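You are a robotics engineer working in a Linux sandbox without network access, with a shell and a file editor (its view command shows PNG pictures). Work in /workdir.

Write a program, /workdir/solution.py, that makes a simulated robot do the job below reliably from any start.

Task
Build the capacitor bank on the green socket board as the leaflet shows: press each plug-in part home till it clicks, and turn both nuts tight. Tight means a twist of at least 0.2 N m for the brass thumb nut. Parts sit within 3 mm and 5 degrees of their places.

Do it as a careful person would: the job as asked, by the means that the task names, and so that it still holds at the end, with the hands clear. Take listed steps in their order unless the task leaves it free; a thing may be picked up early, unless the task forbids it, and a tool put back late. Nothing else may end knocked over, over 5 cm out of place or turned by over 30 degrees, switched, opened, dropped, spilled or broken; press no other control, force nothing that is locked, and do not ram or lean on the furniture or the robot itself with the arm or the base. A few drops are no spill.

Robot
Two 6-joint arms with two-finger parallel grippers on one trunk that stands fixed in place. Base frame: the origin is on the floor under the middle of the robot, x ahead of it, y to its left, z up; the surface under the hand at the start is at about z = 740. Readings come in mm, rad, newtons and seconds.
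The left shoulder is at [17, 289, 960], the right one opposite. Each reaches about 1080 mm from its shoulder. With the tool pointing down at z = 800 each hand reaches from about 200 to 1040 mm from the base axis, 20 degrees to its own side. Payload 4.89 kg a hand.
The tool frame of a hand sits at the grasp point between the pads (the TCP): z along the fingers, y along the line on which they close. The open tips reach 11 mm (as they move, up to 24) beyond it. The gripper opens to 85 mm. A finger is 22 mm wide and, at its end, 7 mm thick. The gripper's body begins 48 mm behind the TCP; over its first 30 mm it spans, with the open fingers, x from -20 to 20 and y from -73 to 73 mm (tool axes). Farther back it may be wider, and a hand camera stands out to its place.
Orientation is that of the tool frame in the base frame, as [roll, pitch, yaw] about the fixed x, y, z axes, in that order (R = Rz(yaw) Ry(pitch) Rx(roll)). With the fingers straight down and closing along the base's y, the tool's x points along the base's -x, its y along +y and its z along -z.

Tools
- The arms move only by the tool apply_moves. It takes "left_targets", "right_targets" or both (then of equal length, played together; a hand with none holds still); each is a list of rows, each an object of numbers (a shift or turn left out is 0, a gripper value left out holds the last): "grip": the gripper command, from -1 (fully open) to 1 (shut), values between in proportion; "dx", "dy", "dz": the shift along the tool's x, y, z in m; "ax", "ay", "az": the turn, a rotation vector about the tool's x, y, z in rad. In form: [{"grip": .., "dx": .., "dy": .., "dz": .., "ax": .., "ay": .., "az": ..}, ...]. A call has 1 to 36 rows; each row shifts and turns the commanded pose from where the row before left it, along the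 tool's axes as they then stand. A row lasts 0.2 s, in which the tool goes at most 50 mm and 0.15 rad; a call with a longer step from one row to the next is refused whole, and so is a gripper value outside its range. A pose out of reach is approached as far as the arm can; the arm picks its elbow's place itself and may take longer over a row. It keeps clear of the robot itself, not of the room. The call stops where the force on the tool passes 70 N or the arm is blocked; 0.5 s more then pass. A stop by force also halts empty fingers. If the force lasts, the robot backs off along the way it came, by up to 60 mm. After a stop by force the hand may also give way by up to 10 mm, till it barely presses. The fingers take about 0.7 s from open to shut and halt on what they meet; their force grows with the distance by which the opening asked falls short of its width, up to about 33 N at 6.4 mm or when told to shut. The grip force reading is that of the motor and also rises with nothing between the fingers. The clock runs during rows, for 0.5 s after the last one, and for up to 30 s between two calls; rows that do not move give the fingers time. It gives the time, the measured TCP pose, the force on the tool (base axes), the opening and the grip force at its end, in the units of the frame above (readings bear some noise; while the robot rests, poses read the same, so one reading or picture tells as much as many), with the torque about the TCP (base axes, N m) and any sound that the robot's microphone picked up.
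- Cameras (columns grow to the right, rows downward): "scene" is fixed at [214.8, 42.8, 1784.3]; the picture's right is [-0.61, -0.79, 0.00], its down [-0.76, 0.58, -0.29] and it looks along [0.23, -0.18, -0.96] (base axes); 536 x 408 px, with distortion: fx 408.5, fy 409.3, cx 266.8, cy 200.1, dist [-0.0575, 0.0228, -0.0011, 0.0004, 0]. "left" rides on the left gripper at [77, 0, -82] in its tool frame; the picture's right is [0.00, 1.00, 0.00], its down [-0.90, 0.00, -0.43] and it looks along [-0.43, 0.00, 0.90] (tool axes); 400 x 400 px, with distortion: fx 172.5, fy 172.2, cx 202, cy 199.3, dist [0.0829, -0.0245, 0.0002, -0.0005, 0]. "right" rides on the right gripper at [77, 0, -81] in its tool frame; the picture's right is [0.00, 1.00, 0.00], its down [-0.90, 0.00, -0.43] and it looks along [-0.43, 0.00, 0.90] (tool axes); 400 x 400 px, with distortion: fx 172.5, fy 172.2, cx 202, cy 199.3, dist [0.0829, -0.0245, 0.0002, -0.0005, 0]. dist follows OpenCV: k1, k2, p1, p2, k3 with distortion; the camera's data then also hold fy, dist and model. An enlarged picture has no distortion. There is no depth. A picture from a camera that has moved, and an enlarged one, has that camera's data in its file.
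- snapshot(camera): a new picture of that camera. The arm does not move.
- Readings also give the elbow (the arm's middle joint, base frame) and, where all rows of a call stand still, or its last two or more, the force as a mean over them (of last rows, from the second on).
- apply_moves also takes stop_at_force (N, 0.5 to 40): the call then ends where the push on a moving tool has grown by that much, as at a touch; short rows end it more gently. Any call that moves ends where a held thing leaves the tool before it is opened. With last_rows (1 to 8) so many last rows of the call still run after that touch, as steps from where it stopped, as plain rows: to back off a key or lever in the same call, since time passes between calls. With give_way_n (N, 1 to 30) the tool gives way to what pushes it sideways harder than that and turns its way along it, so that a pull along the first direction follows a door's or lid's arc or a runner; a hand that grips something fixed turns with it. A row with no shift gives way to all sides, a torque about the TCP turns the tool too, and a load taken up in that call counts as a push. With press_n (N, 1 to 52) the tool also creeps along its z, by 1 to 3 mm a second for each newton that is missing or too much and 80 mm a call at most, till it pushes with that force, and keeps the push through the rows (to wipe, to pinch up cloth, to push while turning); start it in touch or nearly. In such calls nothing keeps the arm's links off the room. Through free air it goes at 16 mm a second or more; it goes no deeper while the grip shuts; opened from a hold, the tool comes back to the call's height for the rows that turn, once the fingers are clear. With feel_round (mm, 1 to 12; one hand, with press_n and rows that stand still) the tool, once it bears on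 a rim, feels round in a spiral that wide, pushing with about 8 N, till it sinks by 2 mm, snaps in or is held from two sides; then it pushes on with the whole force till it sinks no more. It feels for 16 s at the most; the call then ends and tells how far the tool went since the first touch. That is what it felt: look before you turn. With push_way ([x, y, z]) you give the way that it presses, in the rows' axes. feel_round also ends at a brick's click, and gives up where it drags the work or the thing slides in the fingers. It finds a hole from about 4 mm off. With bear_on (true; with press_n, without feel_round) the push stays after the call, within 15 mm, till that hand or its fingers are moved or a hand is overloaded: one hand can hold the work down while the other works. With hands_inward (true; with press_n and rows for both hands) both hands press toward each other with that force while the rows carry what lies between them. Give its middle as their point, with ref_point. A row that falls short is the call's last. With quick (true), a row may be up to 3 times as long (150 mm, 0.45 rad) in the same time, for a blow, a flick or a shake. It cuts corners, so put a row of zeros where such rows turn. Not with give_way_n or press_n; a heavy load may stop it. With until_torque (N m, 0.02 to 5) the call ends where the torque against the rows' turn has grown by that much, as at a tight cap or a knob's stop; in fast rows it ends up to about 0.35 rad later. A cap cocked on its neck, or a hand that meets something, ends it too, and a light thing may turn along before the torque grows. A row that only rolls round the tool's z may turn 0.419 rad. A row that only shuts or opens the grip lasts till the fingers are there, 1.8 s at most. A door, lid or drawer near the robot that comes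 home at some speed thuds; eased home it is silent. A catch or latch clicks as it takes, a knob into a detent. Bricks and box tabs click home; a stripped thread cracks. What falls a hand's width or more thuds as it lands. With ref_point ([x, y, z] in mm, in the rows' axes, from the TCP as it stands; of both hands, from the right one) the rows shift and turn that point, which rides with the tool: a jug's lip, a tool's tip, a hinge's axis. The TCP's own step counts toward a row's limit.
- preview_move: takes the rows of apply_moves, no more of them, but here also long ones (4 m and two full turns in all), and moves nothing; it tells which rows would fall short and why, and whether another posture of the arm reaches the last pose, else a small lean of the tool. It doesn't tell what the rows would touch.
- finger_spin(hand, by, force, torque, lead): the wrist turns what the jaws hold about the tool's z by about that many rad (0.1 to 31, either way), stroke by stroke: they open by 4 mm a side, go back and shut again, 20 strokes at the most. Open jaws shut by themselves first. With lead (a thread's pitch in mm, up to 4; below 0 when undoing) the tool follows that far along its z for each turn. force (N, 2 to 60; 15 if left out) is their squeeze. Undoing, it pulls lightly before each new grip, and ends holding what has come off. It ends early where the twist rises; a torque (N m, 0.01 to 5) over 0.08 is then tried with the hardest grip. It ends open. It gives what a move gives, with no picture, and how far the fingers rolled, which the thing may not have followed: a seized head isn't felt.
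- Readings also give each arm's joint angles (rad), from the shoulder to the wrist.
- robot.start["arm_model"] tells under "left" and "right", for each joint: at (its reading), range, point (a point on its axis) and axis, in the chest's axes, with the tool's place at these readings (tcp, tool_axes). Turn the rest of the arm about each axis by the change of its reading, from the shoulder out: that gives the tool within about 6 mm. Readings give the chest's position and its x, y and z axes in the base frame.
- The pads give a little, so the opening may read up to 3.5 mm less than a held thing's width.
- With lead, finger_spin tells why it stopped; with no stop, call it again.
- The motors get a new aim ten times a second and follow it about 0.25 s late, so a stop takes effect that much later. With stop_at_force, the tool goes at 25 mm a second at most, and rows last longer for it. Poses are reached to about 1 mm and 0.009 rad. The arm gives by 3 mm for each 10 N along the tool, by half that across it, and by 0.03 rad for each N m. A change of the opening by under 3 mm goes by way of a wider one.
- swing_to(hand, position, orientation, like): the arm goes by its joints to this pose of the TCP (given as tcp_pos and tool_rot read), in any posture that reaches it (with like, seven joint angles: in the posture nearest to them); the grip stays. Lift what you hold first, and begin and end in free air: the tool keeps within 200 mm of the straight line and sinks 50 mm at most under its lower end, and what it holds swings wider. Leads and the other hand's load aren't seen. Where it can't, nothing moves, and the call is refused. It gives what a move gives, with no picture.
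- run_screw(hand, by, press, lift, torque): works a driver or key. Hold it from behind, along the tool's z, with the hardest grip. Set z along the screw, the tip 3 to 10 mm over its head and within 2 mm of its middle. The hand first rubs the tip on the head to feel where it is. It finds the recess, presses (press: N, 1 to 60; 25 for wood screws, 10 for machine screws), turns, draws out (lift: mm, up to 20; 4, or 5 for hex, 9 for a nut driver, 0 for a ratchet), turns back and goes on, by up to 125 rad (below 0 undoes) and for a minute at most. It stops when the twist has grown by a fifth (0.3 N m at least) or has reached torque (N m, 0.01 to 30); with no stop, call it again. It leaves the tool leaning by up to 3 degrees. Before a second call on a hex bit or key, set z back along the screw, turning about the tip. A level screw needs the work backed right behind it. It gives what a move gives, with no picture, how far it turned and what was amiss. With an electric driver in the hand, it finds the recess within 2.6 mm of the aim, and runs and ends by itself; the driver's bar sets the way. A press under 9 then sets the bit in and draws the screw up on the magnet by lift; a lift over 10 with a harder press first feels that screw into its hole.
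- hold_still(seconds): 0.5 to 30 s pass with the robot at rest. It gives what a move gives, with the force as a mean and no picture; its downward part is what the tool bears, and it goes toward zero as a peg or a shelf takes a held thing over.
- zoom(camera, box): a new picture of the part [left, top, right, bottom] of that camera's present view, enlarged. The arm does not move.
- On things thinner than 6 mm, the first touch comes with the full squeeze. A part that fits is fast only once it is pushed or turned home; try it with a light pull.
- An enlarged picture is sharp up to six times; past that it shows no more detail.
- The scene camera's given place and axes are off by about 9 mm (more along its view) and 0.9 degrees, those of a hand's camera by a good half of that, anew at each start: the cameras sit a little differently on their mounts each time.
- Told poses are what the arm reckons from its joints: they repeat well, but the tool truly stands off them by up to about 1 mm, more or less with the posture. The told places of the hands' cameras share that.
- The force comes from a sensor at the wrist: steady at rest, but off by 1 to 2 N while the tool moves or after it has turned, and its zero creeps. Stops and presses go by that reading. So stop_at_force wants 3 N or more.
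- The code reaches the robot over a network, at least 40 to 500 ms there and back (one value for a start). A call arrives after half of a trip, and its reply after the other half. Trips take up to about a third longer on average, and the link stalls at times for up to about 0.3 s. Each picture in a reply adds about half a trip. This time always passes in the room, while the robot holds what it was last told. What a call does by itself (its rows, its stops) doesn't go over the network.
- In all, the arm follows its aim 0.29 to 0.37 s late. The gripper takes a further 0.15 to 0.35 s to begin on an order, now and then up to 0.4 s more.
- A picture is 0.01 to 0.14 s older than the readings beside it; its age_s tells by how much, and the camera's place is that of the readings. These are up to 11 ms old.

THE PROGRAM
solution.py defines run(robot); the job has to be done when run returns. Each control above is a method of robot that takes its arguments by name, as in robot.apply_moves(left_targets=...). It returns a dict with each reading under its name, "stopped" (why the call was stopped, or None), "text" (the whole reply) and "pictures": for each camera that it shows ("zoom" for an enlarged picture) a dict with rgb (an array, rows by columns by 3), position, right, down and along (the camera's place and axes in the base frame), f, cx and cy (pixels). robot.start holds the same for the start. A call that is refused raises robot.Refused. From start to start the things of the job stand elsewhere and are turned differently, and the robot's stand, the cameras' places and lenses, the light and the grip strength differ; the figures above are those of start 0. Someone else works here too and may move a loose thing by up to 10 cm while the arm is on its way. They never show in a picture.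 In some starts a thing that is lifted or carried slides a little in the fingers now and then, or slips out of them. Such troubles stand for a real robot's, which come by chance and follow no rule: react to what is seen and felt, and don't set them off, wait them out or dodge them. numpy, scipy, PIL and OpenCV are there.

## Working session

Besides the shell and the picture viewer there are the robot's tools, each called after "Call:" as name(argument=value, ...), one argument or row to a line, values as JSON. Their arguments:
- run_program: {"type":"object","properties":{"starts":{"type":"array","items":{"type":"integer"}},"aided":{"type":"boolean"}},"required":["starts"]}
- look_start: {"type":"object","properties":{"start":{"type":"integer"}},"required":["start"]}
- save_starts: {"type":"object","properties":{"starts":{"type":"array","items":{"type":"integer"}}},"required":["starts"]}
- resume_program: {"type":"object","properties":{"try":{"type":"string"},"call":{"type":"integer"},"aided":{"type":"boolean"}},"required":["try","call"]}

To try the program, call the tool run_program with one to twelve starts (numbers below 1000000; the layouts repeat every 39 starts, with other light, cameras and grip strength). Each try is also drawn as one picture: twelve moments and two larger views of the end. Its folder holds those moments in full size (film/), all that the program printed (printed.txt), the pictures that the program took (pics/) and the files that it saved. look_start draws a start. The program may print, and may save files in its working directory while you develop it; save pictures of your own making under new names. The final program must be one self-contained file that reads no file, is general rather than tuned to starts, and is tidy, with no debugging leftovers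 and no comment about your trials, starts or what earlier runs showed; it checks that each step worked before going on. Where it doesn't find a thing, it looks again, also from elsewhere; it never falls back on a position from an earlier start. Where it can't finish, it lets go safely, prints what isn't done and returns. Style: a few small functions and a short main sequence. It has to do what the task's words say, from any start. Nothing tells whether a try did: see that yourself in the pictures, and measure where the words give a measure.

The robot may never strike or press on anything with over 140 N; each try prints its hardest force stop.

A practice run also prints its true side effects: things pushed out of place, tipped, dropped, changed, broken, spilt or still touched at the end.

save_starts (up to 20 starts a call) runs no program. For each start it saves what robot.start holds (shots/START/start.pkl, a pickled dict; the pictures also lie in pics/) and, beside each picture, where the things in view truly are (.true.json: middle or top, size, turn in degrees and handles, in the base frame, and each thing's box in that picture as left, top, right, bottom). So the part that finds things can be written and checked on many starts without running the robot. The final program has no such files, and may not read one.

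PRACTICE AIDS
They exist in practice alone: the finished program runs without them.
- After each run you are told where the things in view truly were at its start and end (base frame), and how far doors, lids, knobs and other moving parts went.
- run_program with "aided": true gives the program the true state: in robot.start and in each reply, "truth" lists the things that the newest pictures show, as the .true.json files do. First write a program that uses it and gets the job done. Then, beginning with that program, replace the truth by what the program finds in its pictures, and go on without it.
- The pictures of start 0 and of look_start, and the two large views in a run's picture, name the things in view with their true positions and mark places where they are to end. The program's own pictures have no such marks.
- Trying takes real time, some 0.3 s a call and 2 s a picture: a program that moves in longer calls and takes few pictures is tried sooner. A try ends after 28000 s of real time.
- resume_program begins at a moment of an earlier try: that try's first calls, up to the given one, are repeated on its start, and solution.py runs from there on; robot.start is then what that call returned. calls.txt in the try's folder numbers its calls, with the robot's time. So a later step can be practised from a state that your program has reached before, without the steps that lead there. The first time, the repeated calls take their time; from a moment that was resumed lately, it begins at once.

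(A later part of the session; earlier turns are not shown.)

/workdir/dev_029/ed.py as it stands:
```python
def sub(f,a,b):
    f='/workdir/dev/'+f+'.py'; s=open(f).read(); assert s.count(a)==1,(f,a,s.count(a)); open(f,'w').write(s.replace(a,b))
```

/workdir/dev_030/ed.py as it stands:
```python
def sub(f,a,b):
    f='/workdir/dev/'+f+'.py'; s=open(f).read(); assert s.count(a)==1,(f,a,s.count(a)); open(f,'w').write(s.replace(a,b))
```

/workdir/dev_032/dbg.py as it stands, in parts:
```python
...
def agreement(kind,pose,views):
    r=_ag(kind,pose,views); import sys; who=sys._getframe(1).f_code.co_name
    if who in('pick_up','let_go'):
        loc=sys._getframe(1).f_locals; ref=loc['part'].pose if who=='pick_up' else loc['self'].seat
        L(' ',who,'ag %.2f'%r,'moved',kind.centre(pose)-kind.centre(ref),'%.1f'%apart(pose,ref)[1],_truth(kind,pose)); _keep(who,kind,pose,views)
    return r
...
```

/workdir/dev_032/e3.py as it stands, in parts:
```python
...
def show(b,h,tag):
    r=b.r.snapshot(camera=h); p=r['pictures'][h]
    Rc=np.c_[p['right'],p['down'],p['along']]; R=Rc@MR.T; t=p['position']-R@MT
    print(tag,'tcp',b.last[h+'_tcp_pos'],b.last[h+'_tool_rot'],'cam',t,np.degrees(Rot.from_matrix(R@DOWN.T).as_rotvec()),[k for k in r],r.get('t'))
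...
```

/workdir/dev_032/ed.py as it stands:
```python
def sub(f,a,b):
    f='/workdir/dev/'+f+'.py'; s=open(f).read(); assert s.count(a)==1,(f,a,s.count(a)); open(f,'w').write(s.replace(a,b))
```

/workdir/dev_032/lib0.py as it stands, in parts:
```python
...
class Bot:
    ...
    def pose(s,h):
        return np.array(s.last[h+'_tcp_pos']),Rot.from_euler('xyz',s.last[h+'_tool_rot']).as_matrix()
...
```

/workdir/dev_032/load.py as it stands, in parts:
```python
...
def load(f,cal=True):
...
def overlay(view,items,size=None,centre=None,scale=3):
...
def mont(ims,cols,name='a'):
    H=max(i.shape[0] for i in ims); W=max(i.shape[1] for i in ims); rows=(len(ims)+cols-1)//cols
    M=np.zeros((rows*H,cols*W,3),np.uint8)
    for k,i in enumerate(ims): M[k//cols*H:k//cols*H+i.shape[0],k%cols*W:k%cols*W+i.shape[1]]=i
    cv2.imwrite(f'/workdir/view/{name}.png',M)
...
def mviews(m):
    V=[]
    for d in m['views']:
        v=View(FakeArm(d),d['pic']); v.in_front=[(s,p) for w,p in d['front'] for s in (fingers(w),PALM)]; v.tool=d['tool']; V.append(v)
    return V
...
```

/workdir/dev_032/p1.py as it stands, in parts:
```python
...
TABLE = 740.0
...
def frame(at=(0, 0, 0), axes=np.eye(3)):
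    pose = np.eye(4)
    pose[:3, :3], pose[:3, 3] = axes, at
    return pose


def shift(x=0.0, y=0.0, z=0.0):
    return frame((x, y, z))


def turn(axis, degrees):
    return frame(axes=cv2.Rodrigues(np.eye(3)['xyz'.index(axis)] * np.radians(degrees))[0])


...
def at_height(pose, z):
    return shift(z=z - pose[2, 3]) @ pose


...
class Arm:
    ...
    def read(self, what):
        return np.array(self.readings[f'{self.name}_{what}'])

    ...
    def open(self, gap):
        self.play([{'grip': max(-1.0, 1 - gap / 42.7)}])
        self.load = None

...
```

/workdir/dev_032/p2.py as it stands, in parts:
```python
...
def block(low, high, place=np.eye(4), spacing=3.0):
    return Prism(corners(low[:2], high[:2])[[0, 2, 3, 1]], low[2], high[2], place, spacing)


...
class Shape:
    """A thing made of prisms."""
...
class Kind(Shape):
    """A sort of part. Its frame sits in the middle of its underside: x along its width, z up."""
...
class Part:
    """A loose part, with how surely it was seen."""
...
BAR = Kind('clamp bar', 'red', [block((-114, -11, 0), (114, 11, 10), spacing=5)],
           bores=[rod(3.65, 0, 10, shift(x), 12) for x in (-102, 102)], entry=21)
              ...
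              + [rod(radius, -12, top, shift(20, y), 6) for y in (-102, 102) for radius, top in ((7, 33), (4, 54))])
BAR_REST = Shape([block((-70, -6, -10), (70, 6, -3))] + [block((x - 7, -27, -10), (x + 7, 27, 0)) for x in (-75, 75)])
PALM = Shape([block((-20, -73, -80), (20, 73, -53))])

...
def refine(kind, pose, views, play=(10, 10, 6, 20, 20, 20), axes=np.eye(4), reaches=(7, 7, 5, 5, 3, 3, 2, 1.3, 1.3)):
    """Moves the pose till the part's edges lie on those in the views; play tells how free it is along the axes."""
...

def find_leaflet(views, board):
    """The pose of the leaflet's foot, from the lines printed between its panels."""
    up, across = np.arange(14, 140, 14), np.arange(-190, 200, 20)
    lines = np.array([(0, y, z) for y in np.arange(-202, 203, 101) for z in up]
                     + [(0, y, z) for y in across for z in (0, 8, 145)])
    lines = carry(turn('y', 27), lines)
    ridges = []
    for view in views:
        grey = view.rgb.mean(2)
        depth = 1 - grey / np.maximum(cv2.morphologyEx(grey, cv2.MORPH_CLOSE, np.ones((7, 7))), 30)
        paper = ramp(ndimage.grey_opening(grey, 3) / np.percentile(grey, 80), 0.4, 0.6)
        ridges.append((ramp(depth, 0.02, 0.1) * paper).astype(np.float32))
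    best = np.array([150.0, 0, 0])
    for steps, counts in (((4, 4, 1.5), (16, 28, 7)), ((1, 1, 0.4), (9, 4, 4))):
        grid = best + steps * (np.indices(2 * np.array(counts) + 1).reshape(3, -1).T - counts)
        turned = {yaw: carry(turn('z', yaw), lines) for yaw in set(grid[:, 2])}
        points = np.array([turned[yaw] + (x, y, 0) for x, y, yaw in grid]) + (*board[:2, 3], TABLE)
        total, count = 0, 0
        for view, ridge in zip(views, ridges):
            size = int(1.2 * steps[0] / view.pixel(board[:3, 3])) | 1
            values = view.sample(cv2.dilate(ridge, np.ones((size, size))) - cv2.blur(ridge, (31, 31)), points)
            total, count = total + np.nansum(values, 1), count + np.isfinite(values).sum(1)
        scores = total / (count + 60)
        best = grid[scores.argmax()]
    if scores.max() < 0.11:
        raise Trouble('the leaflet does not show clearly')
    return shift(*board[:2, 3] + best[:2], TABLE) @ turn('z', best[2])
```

View /workdir/view/a.png

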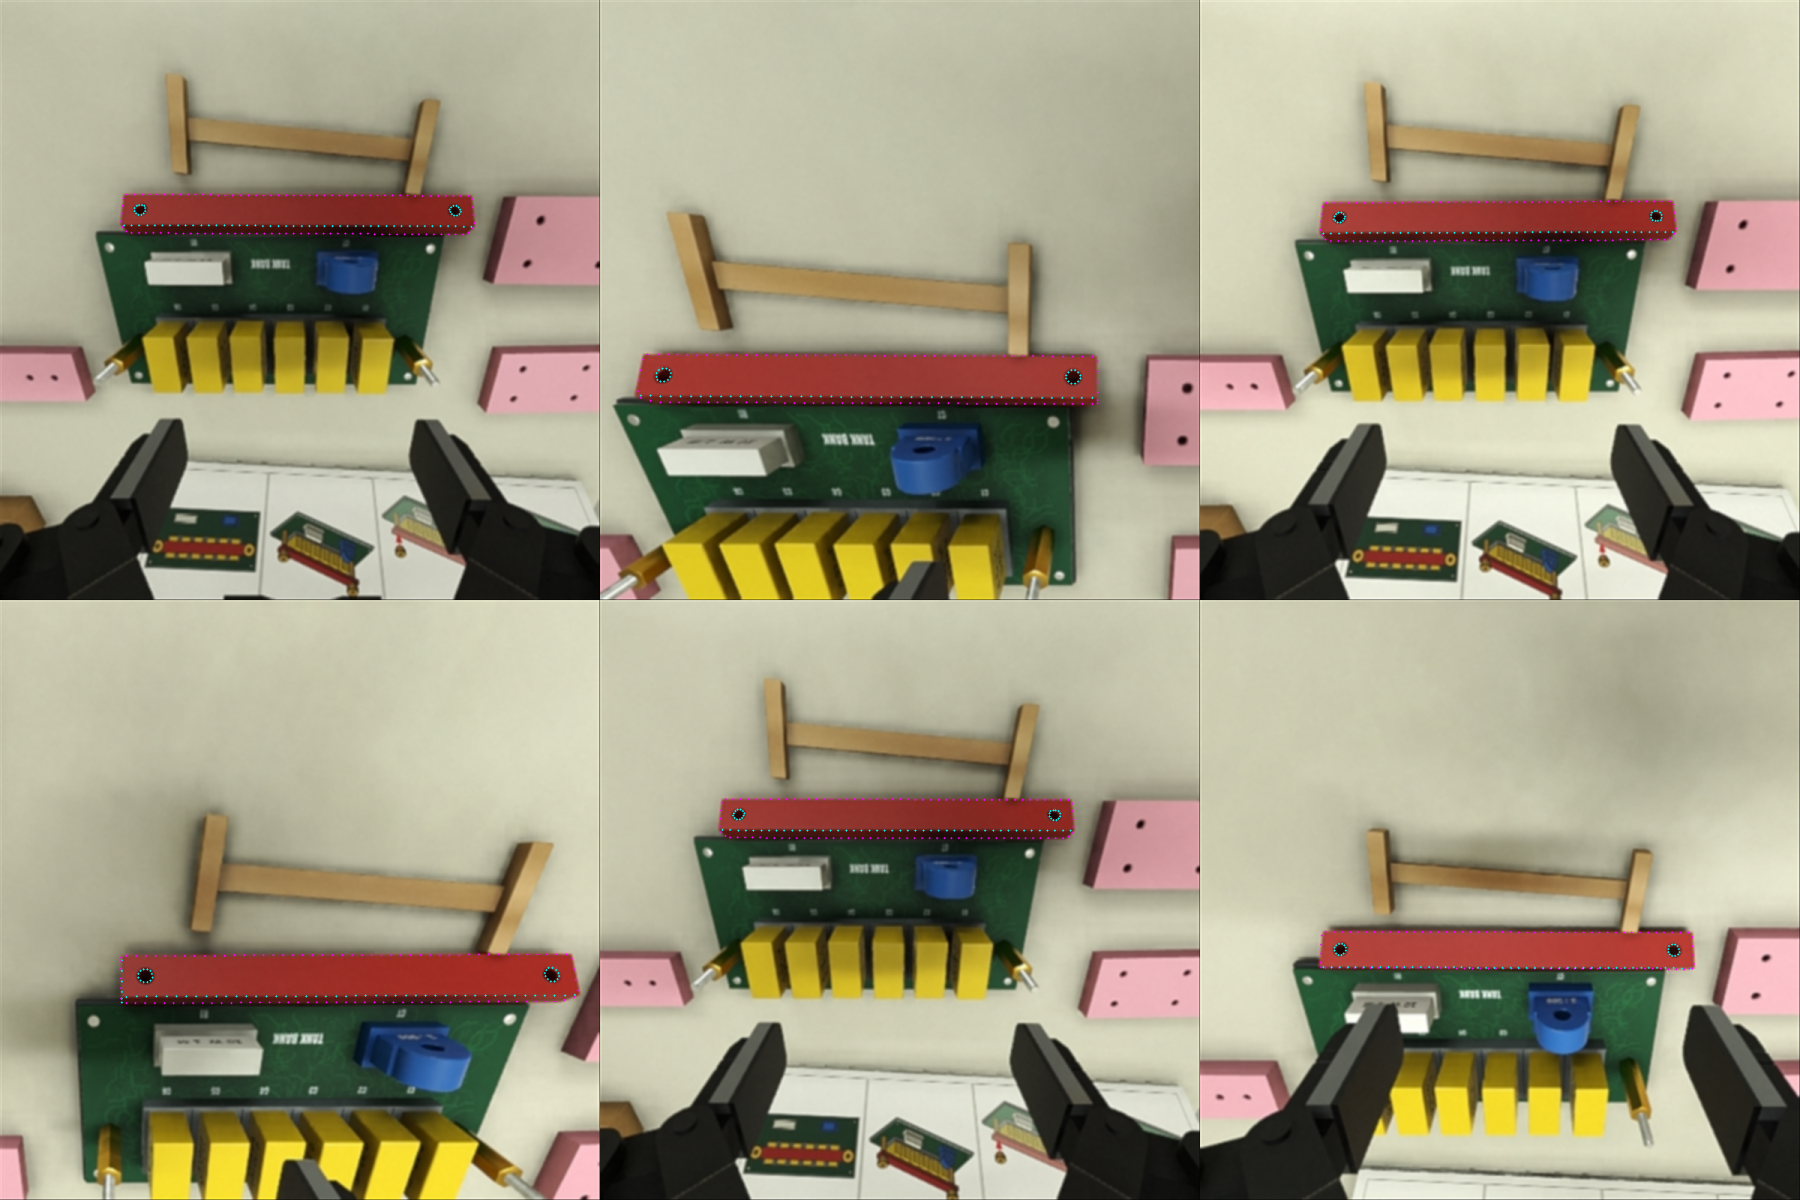

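```bash
cd /workdir && python - <<'EOF'
exec(open('/workdir/dev/ed.py').read())
sub('p2',"""BAR_REST = Shape([block((-70, -6, -10), (70, 6, -3))] + [block((x - 7, -27, -10), (x + 7, 27, 0)) for x in (-75, 75)])
""","""BAR_REST = Shape([block((-70, -6, 0), (70, 6, 6))] + [block((x - 5, -25, 0), (x + 5, 25, 10)) for x in (-75, 75)])
WOODWORK = Kind('bar rest', 'warm', BAR_REST.bodies, rounding=0)
""")
sub('p2',"""def find_leaflet(views, board):""","""def find_rest(views, bar, last):
    \"\"\"The pose of the bar's rest, under the bar or near where it last stood; None if it does not show.\"\"\"
    for view in views:
        view.in_front = [bar.thing]
    guesses = [frame(bar.centre) @ turn('z', np.degrees(np.arctan2(*bar.pose[1::-1, 0])))] + [last] * (last is not None)
    fits = [refine(WOODWORK, at_height(guess, TABLE) @ shift(x, y), views, (10, 10, 0.01, 0.01, 0.01, 10))
            for guess, x, y in itertools.product(guesses, (0, -10, 10), (0, -10, 10, -20, 20))]
    best = max(fits, key=lambda pose: agreement(WOODWORK, pose, views))
    return best if agreement(WOODWORK, best, views) > 0.5 else None


def find_leaflet(views, board):""")
EOF
cat > /tmp/v.py <<'EOF'
exec(open('/workdir/dev/load.py').read())
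F=sorted(glob.glob('/workdir/runs/028*/m.pkl')+glob.glob('/workdir/runs/03[1-6]*/m.pkl')); ims=[]
for f in F:
    last=None
    for m in pickle.load(open(f,'rb')):
        if m['tag']=='inspect' and m['kind']=='clamp bar':
            tr=m['truth']; tr=tr['things'] if isinstance(tr,dict) else tr; T=[t for t in tr if 'rest' in t['name']]
            if last is None and '37388' in f: last=shift(538,50,740)@turn('z',84)
            V=mviews(m); t=time.time(); r=find_rest(V,Part(BAR,m['pose'],1),last); last=r
            print(f.split('/')[-2], None if r is None else ('%.2f'%agreement(WOODWORK,r,V), [(r[:2,3]-t['centre'][:2],round((np.degrees(np.arctan2(r[1,0],r[0,0]))-t['yaw']+90)%180-90,1)) for t in T]),'%.1fs'%(time.time()-t), 'wrong %.2f'%agreement(WOODWORK,r@shift(0,9),V) if r is not None else '')
            if r is not None and f.split('/')[-2] in('028_start18','036_start37388'): ims.append(overlay(V[0],[(WOODWORK,r)],scale=2)[200:560])
mont(ims[:4],2)
EOF
python /tmp/v.py
```

```text
028_start18 ('0.78', [(array([ 0.33, -1.07]), np.float64(-0.0))]) 1.0s wrong 0.25
028_start25 ('0.72', [(array([-0.1 , -0.18]), np.float64(0.2))]) 0.9s wrong 0.24
028_start26 ('0.61', [(array([ 0.18, -0.88]), np.float64(-0.3))]) 1.0s wrong 0.22
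028_start27 ('0.68', [(array([ 0.16, -1.  ]), np.float64(-0.0))]) 1.0s wrong 0.21
028_start28 ('0.59', [(array([ 0.65, -1.45]), np.float64(0.6))]) 1.2s wrong 0.18
028_start29 ('0.55', [(array([0.21, 0.36]), np.float64(0.2))]) 0.9s wrong 0.19
028_start29 ('0.63', [(array([-0.26, -0.12]), np.float64(0.1))]) 2.0s wrong 0.20
028_start31 None 0.9s 
028_start32 ('0.69', [(array([ 0.43, -0.91]), np.float64(0.2))]) 0.9s wrong 0.21
028_start33 ('0.59', [(array([ 0.73, -0.33]), np.float64(-0.3))]) 1.0s wrong 0.23
028_start34 None 1.0s 
028_start37 ('0.84', [(array([-0.18,  0.42]), np.float64(0.4))]) 1.0s wrong 0.29
028_start38 ('0.84', [(array([ 0.38, -0.81]), np.float64(0.1))]) 1.2s wrong 0.30
031_start12367 ('0.60', [(array([ 0.06, -0.22]), np.float64(0.4))]) 1.0s wrong 0.24
031_start2117 ('0.58', [(array([-0.43, -0.3 ]), np.float64(0.1))]) 1.1s wrong 0.20
031_start3260 ('0.59', [(array([ 0.54, -0.18]), np.float64(0.5))]) 1.0s wrong 0.23
031_start4389 ('0.67', [(array([ 0.02, -0.75]), np.float64(-0.1))]) 0.9s wrong 0.21
031_start5531 ('0.82', [(array([ 0.  , -0.46]), np.float64(-0.2))]) 0.9s wrong 0.27
035_start37388 ('0.94', [(array([-0.47, -0.43]), np.float64(-0.3))]) 1.9s wrong 0.38
035_start37388 ('0.93', [(array([-0.69, -0.18]), np.float64(-0.5))]) 1.9s wrong 0.37
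035_start37388 ('0.91', [(array([-0.82, -0.07]), np.float64(-0.5))]) 2.0s wrong 0.40
036_start37388 ('0.93', [(array([-0.57, -0.53]), np.float64(-0.4))]) 2.5s wrong 0.37
036_start37388 ('0.96', [(array([-0.51, -0.43]), np.float64(-0.6))]) 2.3s wrong 0.36
036_start37388 ('0.93', [(array([-1.01, -1.16]), np.float64(-0.4))]) 2.2s wrong 0.39
036_start37388 ('0.97', [(array([ 0.4 , -0.99]), np.float64(-0.3))]) 2.5s wrong 0.37
```

View /workdir/view/a.png

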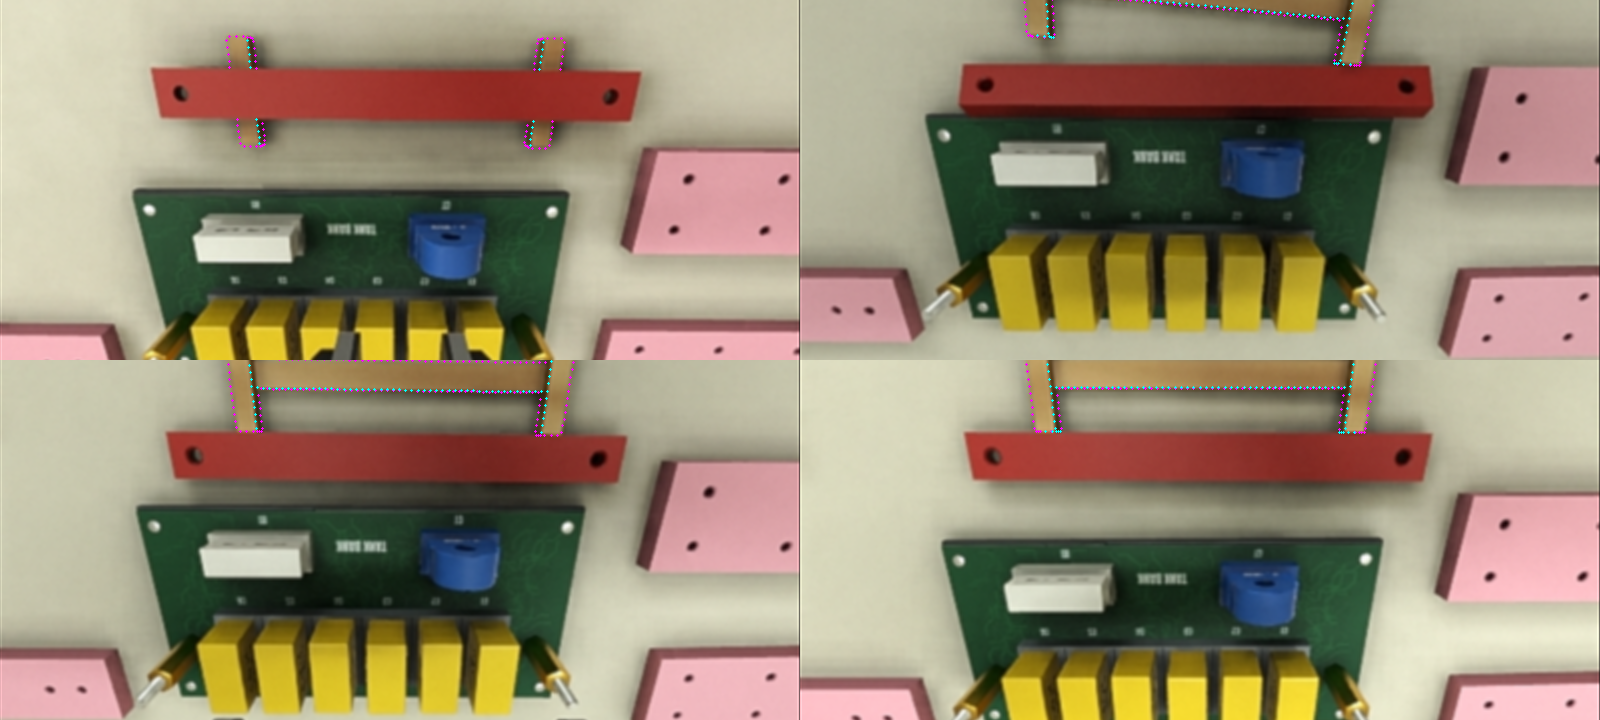

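```bash
cd /workdir; ls dev; wc -l dev/p?.py; cat dev/mk.sh; cat dev/drop.sh; cat dev/r_drop.py
```

```text
L1.pkl
ba.py
ba2.py
ba3.py
barfind.py
barfit.py
barfit2.py
barfit3.py
c1.py
cal.py
cal1.npy
col.py
dbg.py
drop.sh
e1.py
e2.py
e3.py
e4.py
e5.py
e6.py
ed.py
final_030.py
final_032.py
fits0.pkl
fits1.pkl
fitsB0.pkl
fitsB1.pkl
g.sh
lib0.py
load.py
m.py
meas.pkl
meas.py
mk.sh
mkres.py
mont.py
nut40.pkl
p1.py
p2.py
p3.py
p4.py
palm.py
pm.py
r_drop.py
r_look.py
s.py
surv.py
t.py
t1.py
t10.py
t11.py
t12.py
t13.py
t14.py
t2.py
t20.py
t21.py
t22.py
t23.py
t24.py
t25.py
t26.py
t27.py
t28.py
t29.py
t3.py
t30.py
t31.py
t32.py
t33.py
t34.py
t35.py
t36.py
t37.py
t38.py
t39.py
t4.py
t5.py
t6.py
t7.py
t8.py
t9.py
weigh.py
  250 dev/p1.py
  623 dev/p2.py
  206 dev/p3.py
  439 dev/p4.py
    8 dev/pm.py
 1526 total
#!/bin/bash
cd /workdir; cat dev/p1.py dev/p2.py dev/p3.py dev/p4.py "$@" > solution.py; python -m py_compile solution.py; wc -l solution.py
#!/bin/bash
# drop.sh cal seed drops lo hi
cd /workdir; (echo "SEED=$2; DROPS=$3; SHARE=($4,$5)"; cat dev/r_drop.py) > /tmp/body.py; python dev/mkres.py $1 /tmp/body.py
class Dropped(Trouble): pass
def _bar():
    tr=_S['truth']; tr=tr['things'] if isinstance(tr,dict) else tr
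    return [(t['name'][-4:],t['centre'],t['yaw'],t['tilt']) for t in tr or [] if 'bar' in t['name']]
def _run(robot):
    b=resumed(robot); rng=np.random.default_rng(SEED)
    home=[p for p in b.loose if p.kind is BAR][0].pose
    b.rest=at_height(home,TABLE+10)
    b.look_round()
    real=Job.set_in; left=[DROPS]
    def fake(s,arm):
        if not left[0]: return real(s,arm)
        left[0]-=1
        L('RECOVERED',_desc(arm.load))
        share=rng.uniform(*SHARE); c=BAR.centre(home)*(1-share)+BAR.centre(s.seat)*share+(0,rng.uniform(-15,15),0)
        tool=s.seated(arm,arm.load); pv=frame(BAR.centre(s.seat))
        tool=frame(c)@turn('z',rng.uniform(-6,6))@turn('y',rng.uniform(-25,25))@turn('x',rng.uniform(-5,5))@inv(pv)@tool
        b.make_way(arm); b.travel(arm,at_height(tool,TABLE))
        arm.play([{'grip':0.2}]); arm.move(shift(z=30)@arm.tool); L('DROPPED share %.2f'%share)
        raise Dropped('dropped')
    Job.set_in=fake
    job=Job(b,*STEPS[8]); b.retries=0
    while True:
        try: job.attempt(); break
        except Trouble as e:
            b.retries+=1; L('setback',b.retries,e,_bar())
            if isinstance(e,Dropped): job=Job(b,*STEPS[8]); b.retries=1
            if b.retries>7: L('GIVEN UP'); print('given up, drops left',left); break
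    for a in b.arms: b.park(a)
```

```bash
cd /workdir; cat dev/p4.py
```

```text
# ---------------------------------------------------------------- the bench

def square(centre, half):
    return np.array(centre) + corners((-half, -half, 0), (half, half, 0))


class Bench:
    """The arms, and what they have seen of the things on the table."""
    SLANTS = [(-55, 115, 225), (-55, -115, 225), (-125, 20, 225)]

    def __init__(self, robot):
        readings = dict(robot.start)
        self.arms = [Arm(robot, name, readings) for name in ('left', 'right')]
        self.board, self.leaflet, self.rest = None, None, None
        self.built, self.loose, self.views, self.retries = [], [], [], 0
        self.stations = itertools.cycle([(-30, 265, 185), (-10, 340, 235), (-75, 180, 235), (-50, 280, 235)])

    @property
    def signs(self):
        """The tall things at the back of the table, the leaflet first, as (shape, pose)."""
        return [] if self.leaflet is None else [(LEAFLET, self.leaflet), (BACKDROP, self.board)]

    @property
    def fixed(self):
        """All that is to stay where it is, as (shape, pose)."""
        return (self.signs + [(BOARD, self.board)] + [(BAR_REST, self.rest)] * (self.rest is not None)
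                + [(kind, self.board @ place) for kind, place in self.built])

    def clear_of_signs(self, arm, tools):
        return all(shape.clearance(pose, self.signs) > 12 for tool in tools for shape, pose in arm.parts(tool))

    def way_out(self, part):
        """The shift that draws a part out from under a side edge of the leaflet; none if it lies in the open."""
        y = carry(inv(self.leaflet), part.centre)[1]
        under = abs(y) > 205 and part.kind.whole.clearance(part.pose, self.signs[:1]) < 2
        return frame(self.leaflet[:3, 1] * np.sign(y) * 22 * under)

    def travel(self, arm, goal):
        """Takes the hand up into free air and round the signs, to the goal or to right above it."""
        arm.move(arm.aloft(arm.tool))
        goal = arm.aloft(goal)
        if not self.clear_of_signs(arm, arm.path(goal, 30)):
            for pose in (arm.tool, goal):
                too_near = max(0, carry(inv(self.leaflet), pose[:3, 3])[0] + 120)
                arm.move(frame(-too_near * self.leaflet[:3, 0]) @ pose)
        arm.move(goal)

    def park(self, arm):
        self.travel(arm, shift(450, arm.side * 400, TABLE + 260) @ DOWN)

    def make_way(self, arm):
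        """Parks the other arm."""
        self.park(self.arms[arm is self.arms[0]])

    def arm_for(self, point):
        """The arm on this point's side, with the other out of its way."""
        arm = self.arms[int(point[1] < self.board[1, 3] / 2)]
        self.make_way(arm)
        return arm

    def survey(self):
        """Takes pictures of the whole table, each time from other places."""
        (back, out, half), self.views = next(self.stations), []
        for x, arm in itertools.product((770, 455), self.arms):
            self.travel(arm, arm.eye_at((x + back, arm.side * out, TABLE + 420)))
            arm.open(85)
            self.views += [arm.look(square((x, arm.side * y, TABLE), half)) for y in (115, 390)]

    def find_board(self):
        """Finds the board and the leaflet, and calibrates the cameras on the board's holes."""
        self.survey()
        for arm in self.arms:
            learn_table_tint(arm, self.views)
        rough, views = find_plate(self.views, (300, -400), (900, 400))[0], []
        for arm in self.arms:
            self.make_way(arm)
            side = arm.side
            for offset, yaw, tilt in (((-70, 0, 300), 0, 0), ((-30, side * 70, 210), 0, 0), ((0, -90, 215), 85, 0),
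                                      ((0, 90, 215), -85, 0), ((0, side * 170, 190), -side * 90, -35)):
                self.travel(arm, arm.eye_at(rough[:3, 3] + offset, yaw, tilt))
                views.append(arm.look(carry(rough, corners((-48, -82, 0), (45, 82, 0)))))
        self.board = calibrate(self.arms, views, rough)
        self.review()

    def follow_board(self):
        """Sees whether the board, which lies loose, has shifted."""
        arm = min(self.arms, key=lambda arm: (arm.load is not None, apart(arm.tool, self.board)[0]))
        self.make_way(arm)
        for half, offset in ((140, (10, 0, 250)), (260, (-40, 0, 400)), (140, (0, 20, 280))):
            middle = self.board[:3, 3]
            pose, score = find_plate([self.look_at(arm, middle, half, offset)], middle - 260, middle + 260)
            moved = norm(carry(pose, HOLES) - carry(self.board, HOLES), axis=1).max()
            if score > 0.5 and moved > 1.7:
                self.board = at_height(pose, middle[2])
            if half < 200 and score > (0.35 if moved < 1.7 else 0.5):
                return
        raise Trouble('the board does not show clearly')

    def review(self):
        """Works out from the last survey where the leaflet and the loose parts are."""
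        self.leaflet = find_leaflet(self.views, self.board)
        middle = self.board[:2, 3]
        self.take_stock(self.views, middle + (-390, -480), middle + (330, 420), KINDS)

    def look_round(self):
        self.survey()
        self.review()

    def take_stock(self, views, low, high, kinds):
        """Replaces what was known of the loose parts on this stretch by what the views show."""
        self.loose = [part for part in self.loose if part.kind not in kinds
                      or (part.centre[:2] < low).any() or (part.centre[:2] > high).any()]
        wanted = [kind for kind, _ in STEPS[len(self.built):]]
        sockets = [(kind, self.board @ place) for kind, place in STEPS if kind.pins]
        for view in views:
            view.in_front = self.signs[:1]
        for kind in filter(wanted.__contains__, kinds):
            look_alikes = sockets if kind in (SENSOR, RESISTOR) else []
            self.loose += find_parts(kind, views, low, high, self.fixed + self.others() + look_alikes)

    def others(self, part=None):
        return [other.thing for other in self.loose if other is not part and other.sure]

    def look_at(self, arm, point, half, offset):
        """A picture of a spot, from this offset across the tool."""
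        for back, yaw, flip in itertools.product((0, 40, 80), (0, -90, 90, -135, 135), (1, -1)):
            way = carry(turn('z', arm.side * yaw), np.multiply(offset, (1, arm.side * flip, 1)))
            tool = arm.eye_at(point + way + (-back, arm.side * back / 2, 0), arm.side * yaw)
            if arm.solve(tool) is not None and self.clear_of_signs(arm, [tool]):
                self.travel(arm, tool)
                return arm.look(square(point, half))
        raise Trouble(f'no view of {point.round()}')

    def look_twice(self, point, half):
        arm, slant = self.arm_for(point), self.SLANTS[self.retries % len(self.SLANTS)]
        return [self.look_at(arm, point, half, offset) for offset in ((-10, 0, 235), slant)]

    def inspect(self, rough):
        """Looks closely at where a part was seen. Returns the room round each part of its kind there."""
        kind, point = rough.kind, np.r_[rough.centre[:2], TABLE + 12]
        self.loose = [part for part in self.loose if part is not rough]
        views = self.look_twice(point, 140 if kind is BAR else 115)
        self.take_stock(views, point[:2] - 80, point[:2] + 80, KINDS if kind is BAR else KINDS[1:])
        near = [part for part in self.loose if part.kind is kind and norm(part.centre[:2] - point[:2]) < 55]
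        self.loose = [part for part in self.loose if part not in near or part.sure]
        near = [part for part in near if part.sure]
        if kind is BAR and near and self.rest is None and kind.lowest(near[0].pose) > TABLE + 7:
            self.rest = at_height(near[0].pose, TABLE + 10)
        return [Surroundings(part, self.fixed + self.others(part), views) for part in near]

    def candidates(self, kind, failed):
        """The loose parts of a kind: untried ones first, then those on the board, then the surest and the freest."""
        def promise(part):
            return (-(sum(norm(part.centre - tool[:3, 3]) < 40 for tool in failed) // 2),
                    part.sure and ground(part.centre, [(PLATE, self.board)]) > 0,
                    min(part.score, 0.85) * 200 + kind.clearance(part.pose, self.others(part)) + part.score)
        return sorted((part for part in self.loose if part.kind is kind), key=promise, reverse=True)

    def free_spot(self, near, radius):
        """A bare spot on the table in front of the board, of this radius if there is one."""
        middle = self.board[:2, 3]
        plan = Plan(self.views, 'table', middle + (-280, -330), middle + (-50, 300), TABLE)
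        things = self.fixed + [part.thing for part in self.loose]
        bare = (plan.values > 0.5) & ~within(plan.points + (0, 0, 6), things, 0)
        room = ndimage.distance_transform_edt(np.pad(ndimage.binary_closing(bare), 1))[1:-1, 1:-1] * plan.CELL
        merits = np.minimum(room, radius) - norm(plan.points[..., :2] - near[:2], axis=2) / 40
        return plan.points[np.unravel_index(merits.argmax(), merits.shape)]

    def lay_aside(self, arm):
        """Sets the part that a hand holds down on a bare spot."""
        kind, grip, things = arm.load.kind, arm.load, self.fixed + self.others()
        level, spot = levelled(kind, DOWN @ inv(grip.pose)), self.free_spot(arm.tool[:3, 3], max(75, kind.size[0] / 2))
        poses = [kind.resting(turn('z', yaw) @ level, *spot[:2]) for yaw in range(0, 360, 45)]
        poses = [pose for pose in poses if arm.reaches(pose @ grip.pose, shift(z=110) @ pose @ grip.pose)]
        if not poses:
            raise Trouble(f'there is no place for the {kind.name}')
        pose = min(poses, key=lambda pose: apart(pose @ grip.pose, DOWN)[1] - 10 * kind.clearance(pose, things))
        self.make_way(arm)
        self.travel(arm, pose @ grip.pose)
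        arm.feel(shift(z=-5) @ pose @ grip.pose, 4)
        arm.open(grip.width + 14)
        self.loose.append(Part(kind, pose, 1.0))
        arm.move(arm.aloft(arm.tool), 20)

    def empty_hands(self):
        """Lays aside what the hands hold, and looks for a part that has fallen."""
        for arm in self.arms:
            if not arm.load:
                continue
            arm.shut()
            if arm.gap > 8:
                self.lay_aside(arm)
            else:
                self.look_round()


# ---------------------------------------------------------------- handling one part

class Job(Planner):
    """Brings one part from the table to its seat."""

    def choose(self):
        """Finds a part that can be lifted; failing that, draws one clear or surveys the table anew."""
        hemmed_in = []
        for rough in self.bench.candidates(self.kind, self.failed)[:6]:
            rooms = self.bench.inspect(rough)
            picks = [pick for pick in map(self.pick, rooms) if pick]
            if picks:
                return min(picks, key=lambda pick: pick.cost)
            hemmed_in += rooms
        for room in hemmed_in:
            plan = self.drag(room)
            if plan:
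                self.draw_clear(room.part, *plan)
                raise Trouble(f'a {self.kind.name} was hemmed in and had to be drawn clear')
        self.bench.look_round()
        raise Trouble(f'no {self.kind.name} could be lifted')

    def draw_clear(self, part, arm, tool, way):
        self.bench.make_way(arm)
        arm.shut()
        self.bench.travel(arm, tool)
        if not arm.feel(shift(z=-12) @ tool, 4):
            arm.slide(way @ arm.tool, 2, press_n=8, push_way=(-arm.tool[2, :3]).tolist())
        arm.move(arm.aloft(arm.tool))
        arm.open(85)
        self.bench.loose = [Part(self.kind, way @ part.pose, part.score) if other is part else other
                            for other in self.bench.loose]

    def close_in(self, arm, tool):
        if not arm.feel(tool):
            arm.move(tool @ shift(z=-APPROACH))
            raise Trouble(f'the {arm.name} hand touched something on its way to the {self.kind.name}')

    def look_between(self, lookers, pose):
        """Pictures of the part at this pose, from hands whose fingers may hide some of it."""
        region = carry(pose, self.kind.middle + corners(-self.kind.size / 2 - 12, self.kind.size / 2 + 12))
        views = [looker.look(region) for looker in lookers]
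        for view in views:
            view.in_front = self.bench.signs[:1] + [(shape, looker.tool) for looker in lookers
                                                    for shape in (fingers(looker.gap), PALM)]
        return views

    def pick_up(self):
        """Lifts a part off the table and returns the arm that holds it."""
        _, arm, grip, play, part, views = self.choose()
        kind, gap = self.kind, grip.width + 2 * play
        self.failed.append(part.pose @ grip.pose)
        self.bench.make_way(arm)
        arm.open(gap)
        ready = part.pose @ grip.pose @ shift(z=-APPROACH)
        self.bench.travel(arm, ready)
        if not arm.feel(ready):
            raise Trouble(f'something is in the way above the {kind.name}')
        close, idle = self.look_between([arm], part.pose), arm.read('force')
        pose = refine(kind, part.pose, views + close, (2, 2, 2, 1, 1, 3), reaches=(3, 2, 2, 1.3, 1.3))
        if agreement(kind, pose, close) < 0.6:
            self.bench.look_round()
            raise Trouble(f'the {kind.name} is no longer where it was')
        tool = pose @ grip.pose
        self.close_in(arm, shift(z=max(0, TABLE + 2 - fingers(grip.width).lowest(tool))) @ tool)
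        arm.shut()
        if not arm.holds(grip.width) or not arm.lift(idle, self.bench.way_out(part)):
            arm.open(gap)
            raise Trouble(f'the fingers did not get hold of a loose {kind.name}')
        arm.load = grip
        self.bench.loose.remove(part)
        arm.move(arm.aloft(arm.tool), 20)
        self.check_hold(arm)
        self.failed.pop()
        return arm

    def check_hold(self, arm):
        if not arm.holds(arm.load.width):
            raise Trouble(f'the {self.kind.name} has slipped')

    def measure(self, arm, *watchers):
        """Sees how the part really sits in the fingers, and returns its pose."""
        self.check_hold(arm)
        kind, expected = self.kind, arm.tool @ inv(arm.load.pose)
        views = self.look_between([arm, *watchers], expected)
        pose = fit_in_fingers(kind, expected, arm.tool, views)
        if agreement(kind, pose, views) < 0.55:
            raise Trouble(f'the {kind.name} does not show clearly in the fingers')
        arm.load = Grip(kind, inv(pose) @ arm.tool)
        return pose

    def hand_over(self, giver, route):
        """Passes the part to the other hand, unless it has shifted too far. Returns the arm that holds it."""
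        taker, grip = self.other(giver), route.grip
        self.bench.travel(giver, route.meeting @ giver.load.pose)
        taker.open(grip.width + 11)
        ready = giver.tool @ inv(giver.load.pose) @ grip.pose
        self.bench.travel(taker, ready @ shift(z=-90))
        leaving = taker
        try:
            taker.move(ready @ shift(z=-APPROACH - 10), 20)
            tool = self.measure(giver, taker) @ grip.pose
            if can_share(giver.load, grip, spare=False) and apart(tool, ready)[1] < 15:
                taker.move(tool @ shift(z=-APPROACH))
                self.close_in(taker, tool)
                taker.shut()
                if taker.holds(grip.width):
                    taker.load, leaving = grip, giver
                leaving.open((leaving.load or grip).width + 10)
                leaving.move(leaving.tool @ shift(z=-APPROACH - 10), 10)
                self.measure(self.other(leaving), leaving)
        finally:
            leaving.move(leaving.tool @ shift(z=-45))
            self.bench.park(leaving)
        return self.other(leaving)

    def set_in(self, arm):
        """Lowers the part on to its seat and presses it home. Tells whether it went in."""
        kind, tool = self.kind, self.seated(arm, arm.load)
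        if tool is not None:
            self.bench.make_way(arm)
            self.bench.travel(arm, tool)
            self.measure(arm)
            tool = self.seated(arm, arm.load)
        if tool is None:
            return False
        arm.move(arm.aloft(tool))
        idle = arm.read('force')
        if arm.feel(shift(z=kind.entry + 2) @ tool):
            clicked = arm.press(16, 4) if kind.pins else arm.press(9, 3)
            if kind.pins and not clicked and (arm.tool - tool)[2, 3] < 6:
                clicked = arm.press(28, 1)
            across, high = norm((arm.tool - tool)[:2, 3]), (arm.tool - tool)[2, 3]
            if clicked if kind.pins else across < 4 and high < (9.7 if kind is NUT else 3.5):
                return True
        if not arm.lift(idle):
            return True
        arm.move(arm.aloft(arm.tool), 10)
        self.bench.follow_board()
        return False

    def tighten(self, arm):
        """Runs the nut down its stud, then twists it till it has twice borne more than the 0.2 N m asked for."""
        arm.load, borne = None, 0
        if not any(arm.spin(by=31, lead=1, torque=0.08) for _ in range(4)):
            raise Trouble('the thumb nut does not run down its stud')
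        for torque in [0.3] * 4 + [0.25] * 3 + [0.22] * 4 + [0.21] * 4:   # weak fingers slip at the higher twists
            borne += arm.spin(by=4, lead=0.1, torque=torque, force=60)
            if borne == 2:
                return
        raise Trouble('the thumb nut does not get tight')

    def let_go(self, arm, width):
        """Leaves the part in its seat and checks that it sits there."""
        arm.open(width + 9)
        arm.move(shift(z=APPROACH) @ arm.tool, 12)
        views = self.look_between([arm], self.seat)
        pose = refine(self.kind, self.seat, views, (1, 1, 3, 2, 2, 2), reaches=(3, 3, 2, 1.3, 1.3))
        if agreement(self.kind, pose, views) < 0.55 or apart(pose, self.seat)[0] > 3.5:
            raise Trouble(f'the {self.kind.name} is not in its seat')

    def deliver(self):
        """Takes a part from the table to its seat and makes it fast there."""
        arm, misses = self.pick_up(), 0
        for _ in range(6):
            route = self.route(arm, arm.load)
            if route.grip is None or misses == 2:
                break
            if route.meeting is not None:
                arm = self.hand_over(arm, route)
            elif self.set_in(arm):
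                width = arm.load.width
                if self.kind is NUT:
                    self.tighten(arm)
                return self.let_go(arm, width)
            else:
                misses += 1
        raise Trouble(f'the {self.kind.name} needs a better grip')

    def occupant(self):
        """The pose of a part that stands in the seat already, or None."""
        kind = self.kind
        views = self.bench.look_twice(kind.centre(self.seat), 130 if kind is BAR else 60)
        fits = [refine(kind, shift(z=z) @ self.seat, views, (2, 2, 6, 3, 3, 3)) for z in (0, 7)]
        part = max((Part(kind, fit, likeness(kind, fit, views)) for fit in fits), key=lambda part: part.score)
        off = (part.pose - self.seat)[:3, 3]
        return part.pose if part.sure and norm(off[:2]) < 3 and -3 < off[2] < kind.entry else None

    def make_fast(self, pose):
        """Presses a part home with shut fingertips, or tightens a nut, that stands in its seat."""
        kind, arm = self.kind, self.bench.arm_for(pose[:3, 3])
        gap, height = (26, 4) if kind is NUT else (0, kind.size[2])
        tool = frame(carry(pose, (0, 0, height))) @ DOWN @ shift(z=-tip(gap))
        arm.open(gap + 10 * (kind is NUT))
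        self.bench.travel(arm, tool)
        if kind is NUT:
            self.close_in(arm, tool)
            self.tighten(arm)
        elif arm.feel(shift(z=-4) @ tool, 4):
            raise Trouble(f'there is no {kind.name} in the seat')
        else:
            arm.press(25, 1)
        arm.move(shift(z=3) @ arm.tool)
        self.let_go(arm, 50)

    def attempt(self):
        """One try at this seat, from whatever state the last try left."""
        self.bench.empty_hands()
        self.bench.follow_board()
        pose = self.occupant() if self.bench.retries else None
        if pose is None:
            self.deliver()
        else:
            self.make_fast(pose)
        self.bench.built.append((self.kind, self.place))


# ---------------------------------------------------------------- the job

def persist(bench, step, tries):
    """Tries a step till it works. A picture that shows too little to fit a part to is a trouble like any other."""
    for count in range(tries):
        bench.retries = count
        try:
            return step()
        except (Trouble, ValueError, cv2.error) as trouble:
            print(f'Setback: {trouble}.')
    raise Trouble('a step has failed too often')


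def run(robot):
    bench = Bench(robot)
    with contextlib.suppress(Trouble):
        persist(bench, bench.find_board, 4)
        for kind, place in STEPS:
            persist(bench, Job(bench, kind, place).attempt, 16)
    for step in [bench.empty_hands] + [functools.partial(bench.park, arm) for arm in bench.arms]:
        with contextlib.suppress(Trouble):
            persist(bench, step, 2)
    left = [kind.name for kind, _ in STEPS[len(bench.built):]]
    print('Not fitted: ' + ', '.join(left) if left else 'The capacitor bank is built.')
```

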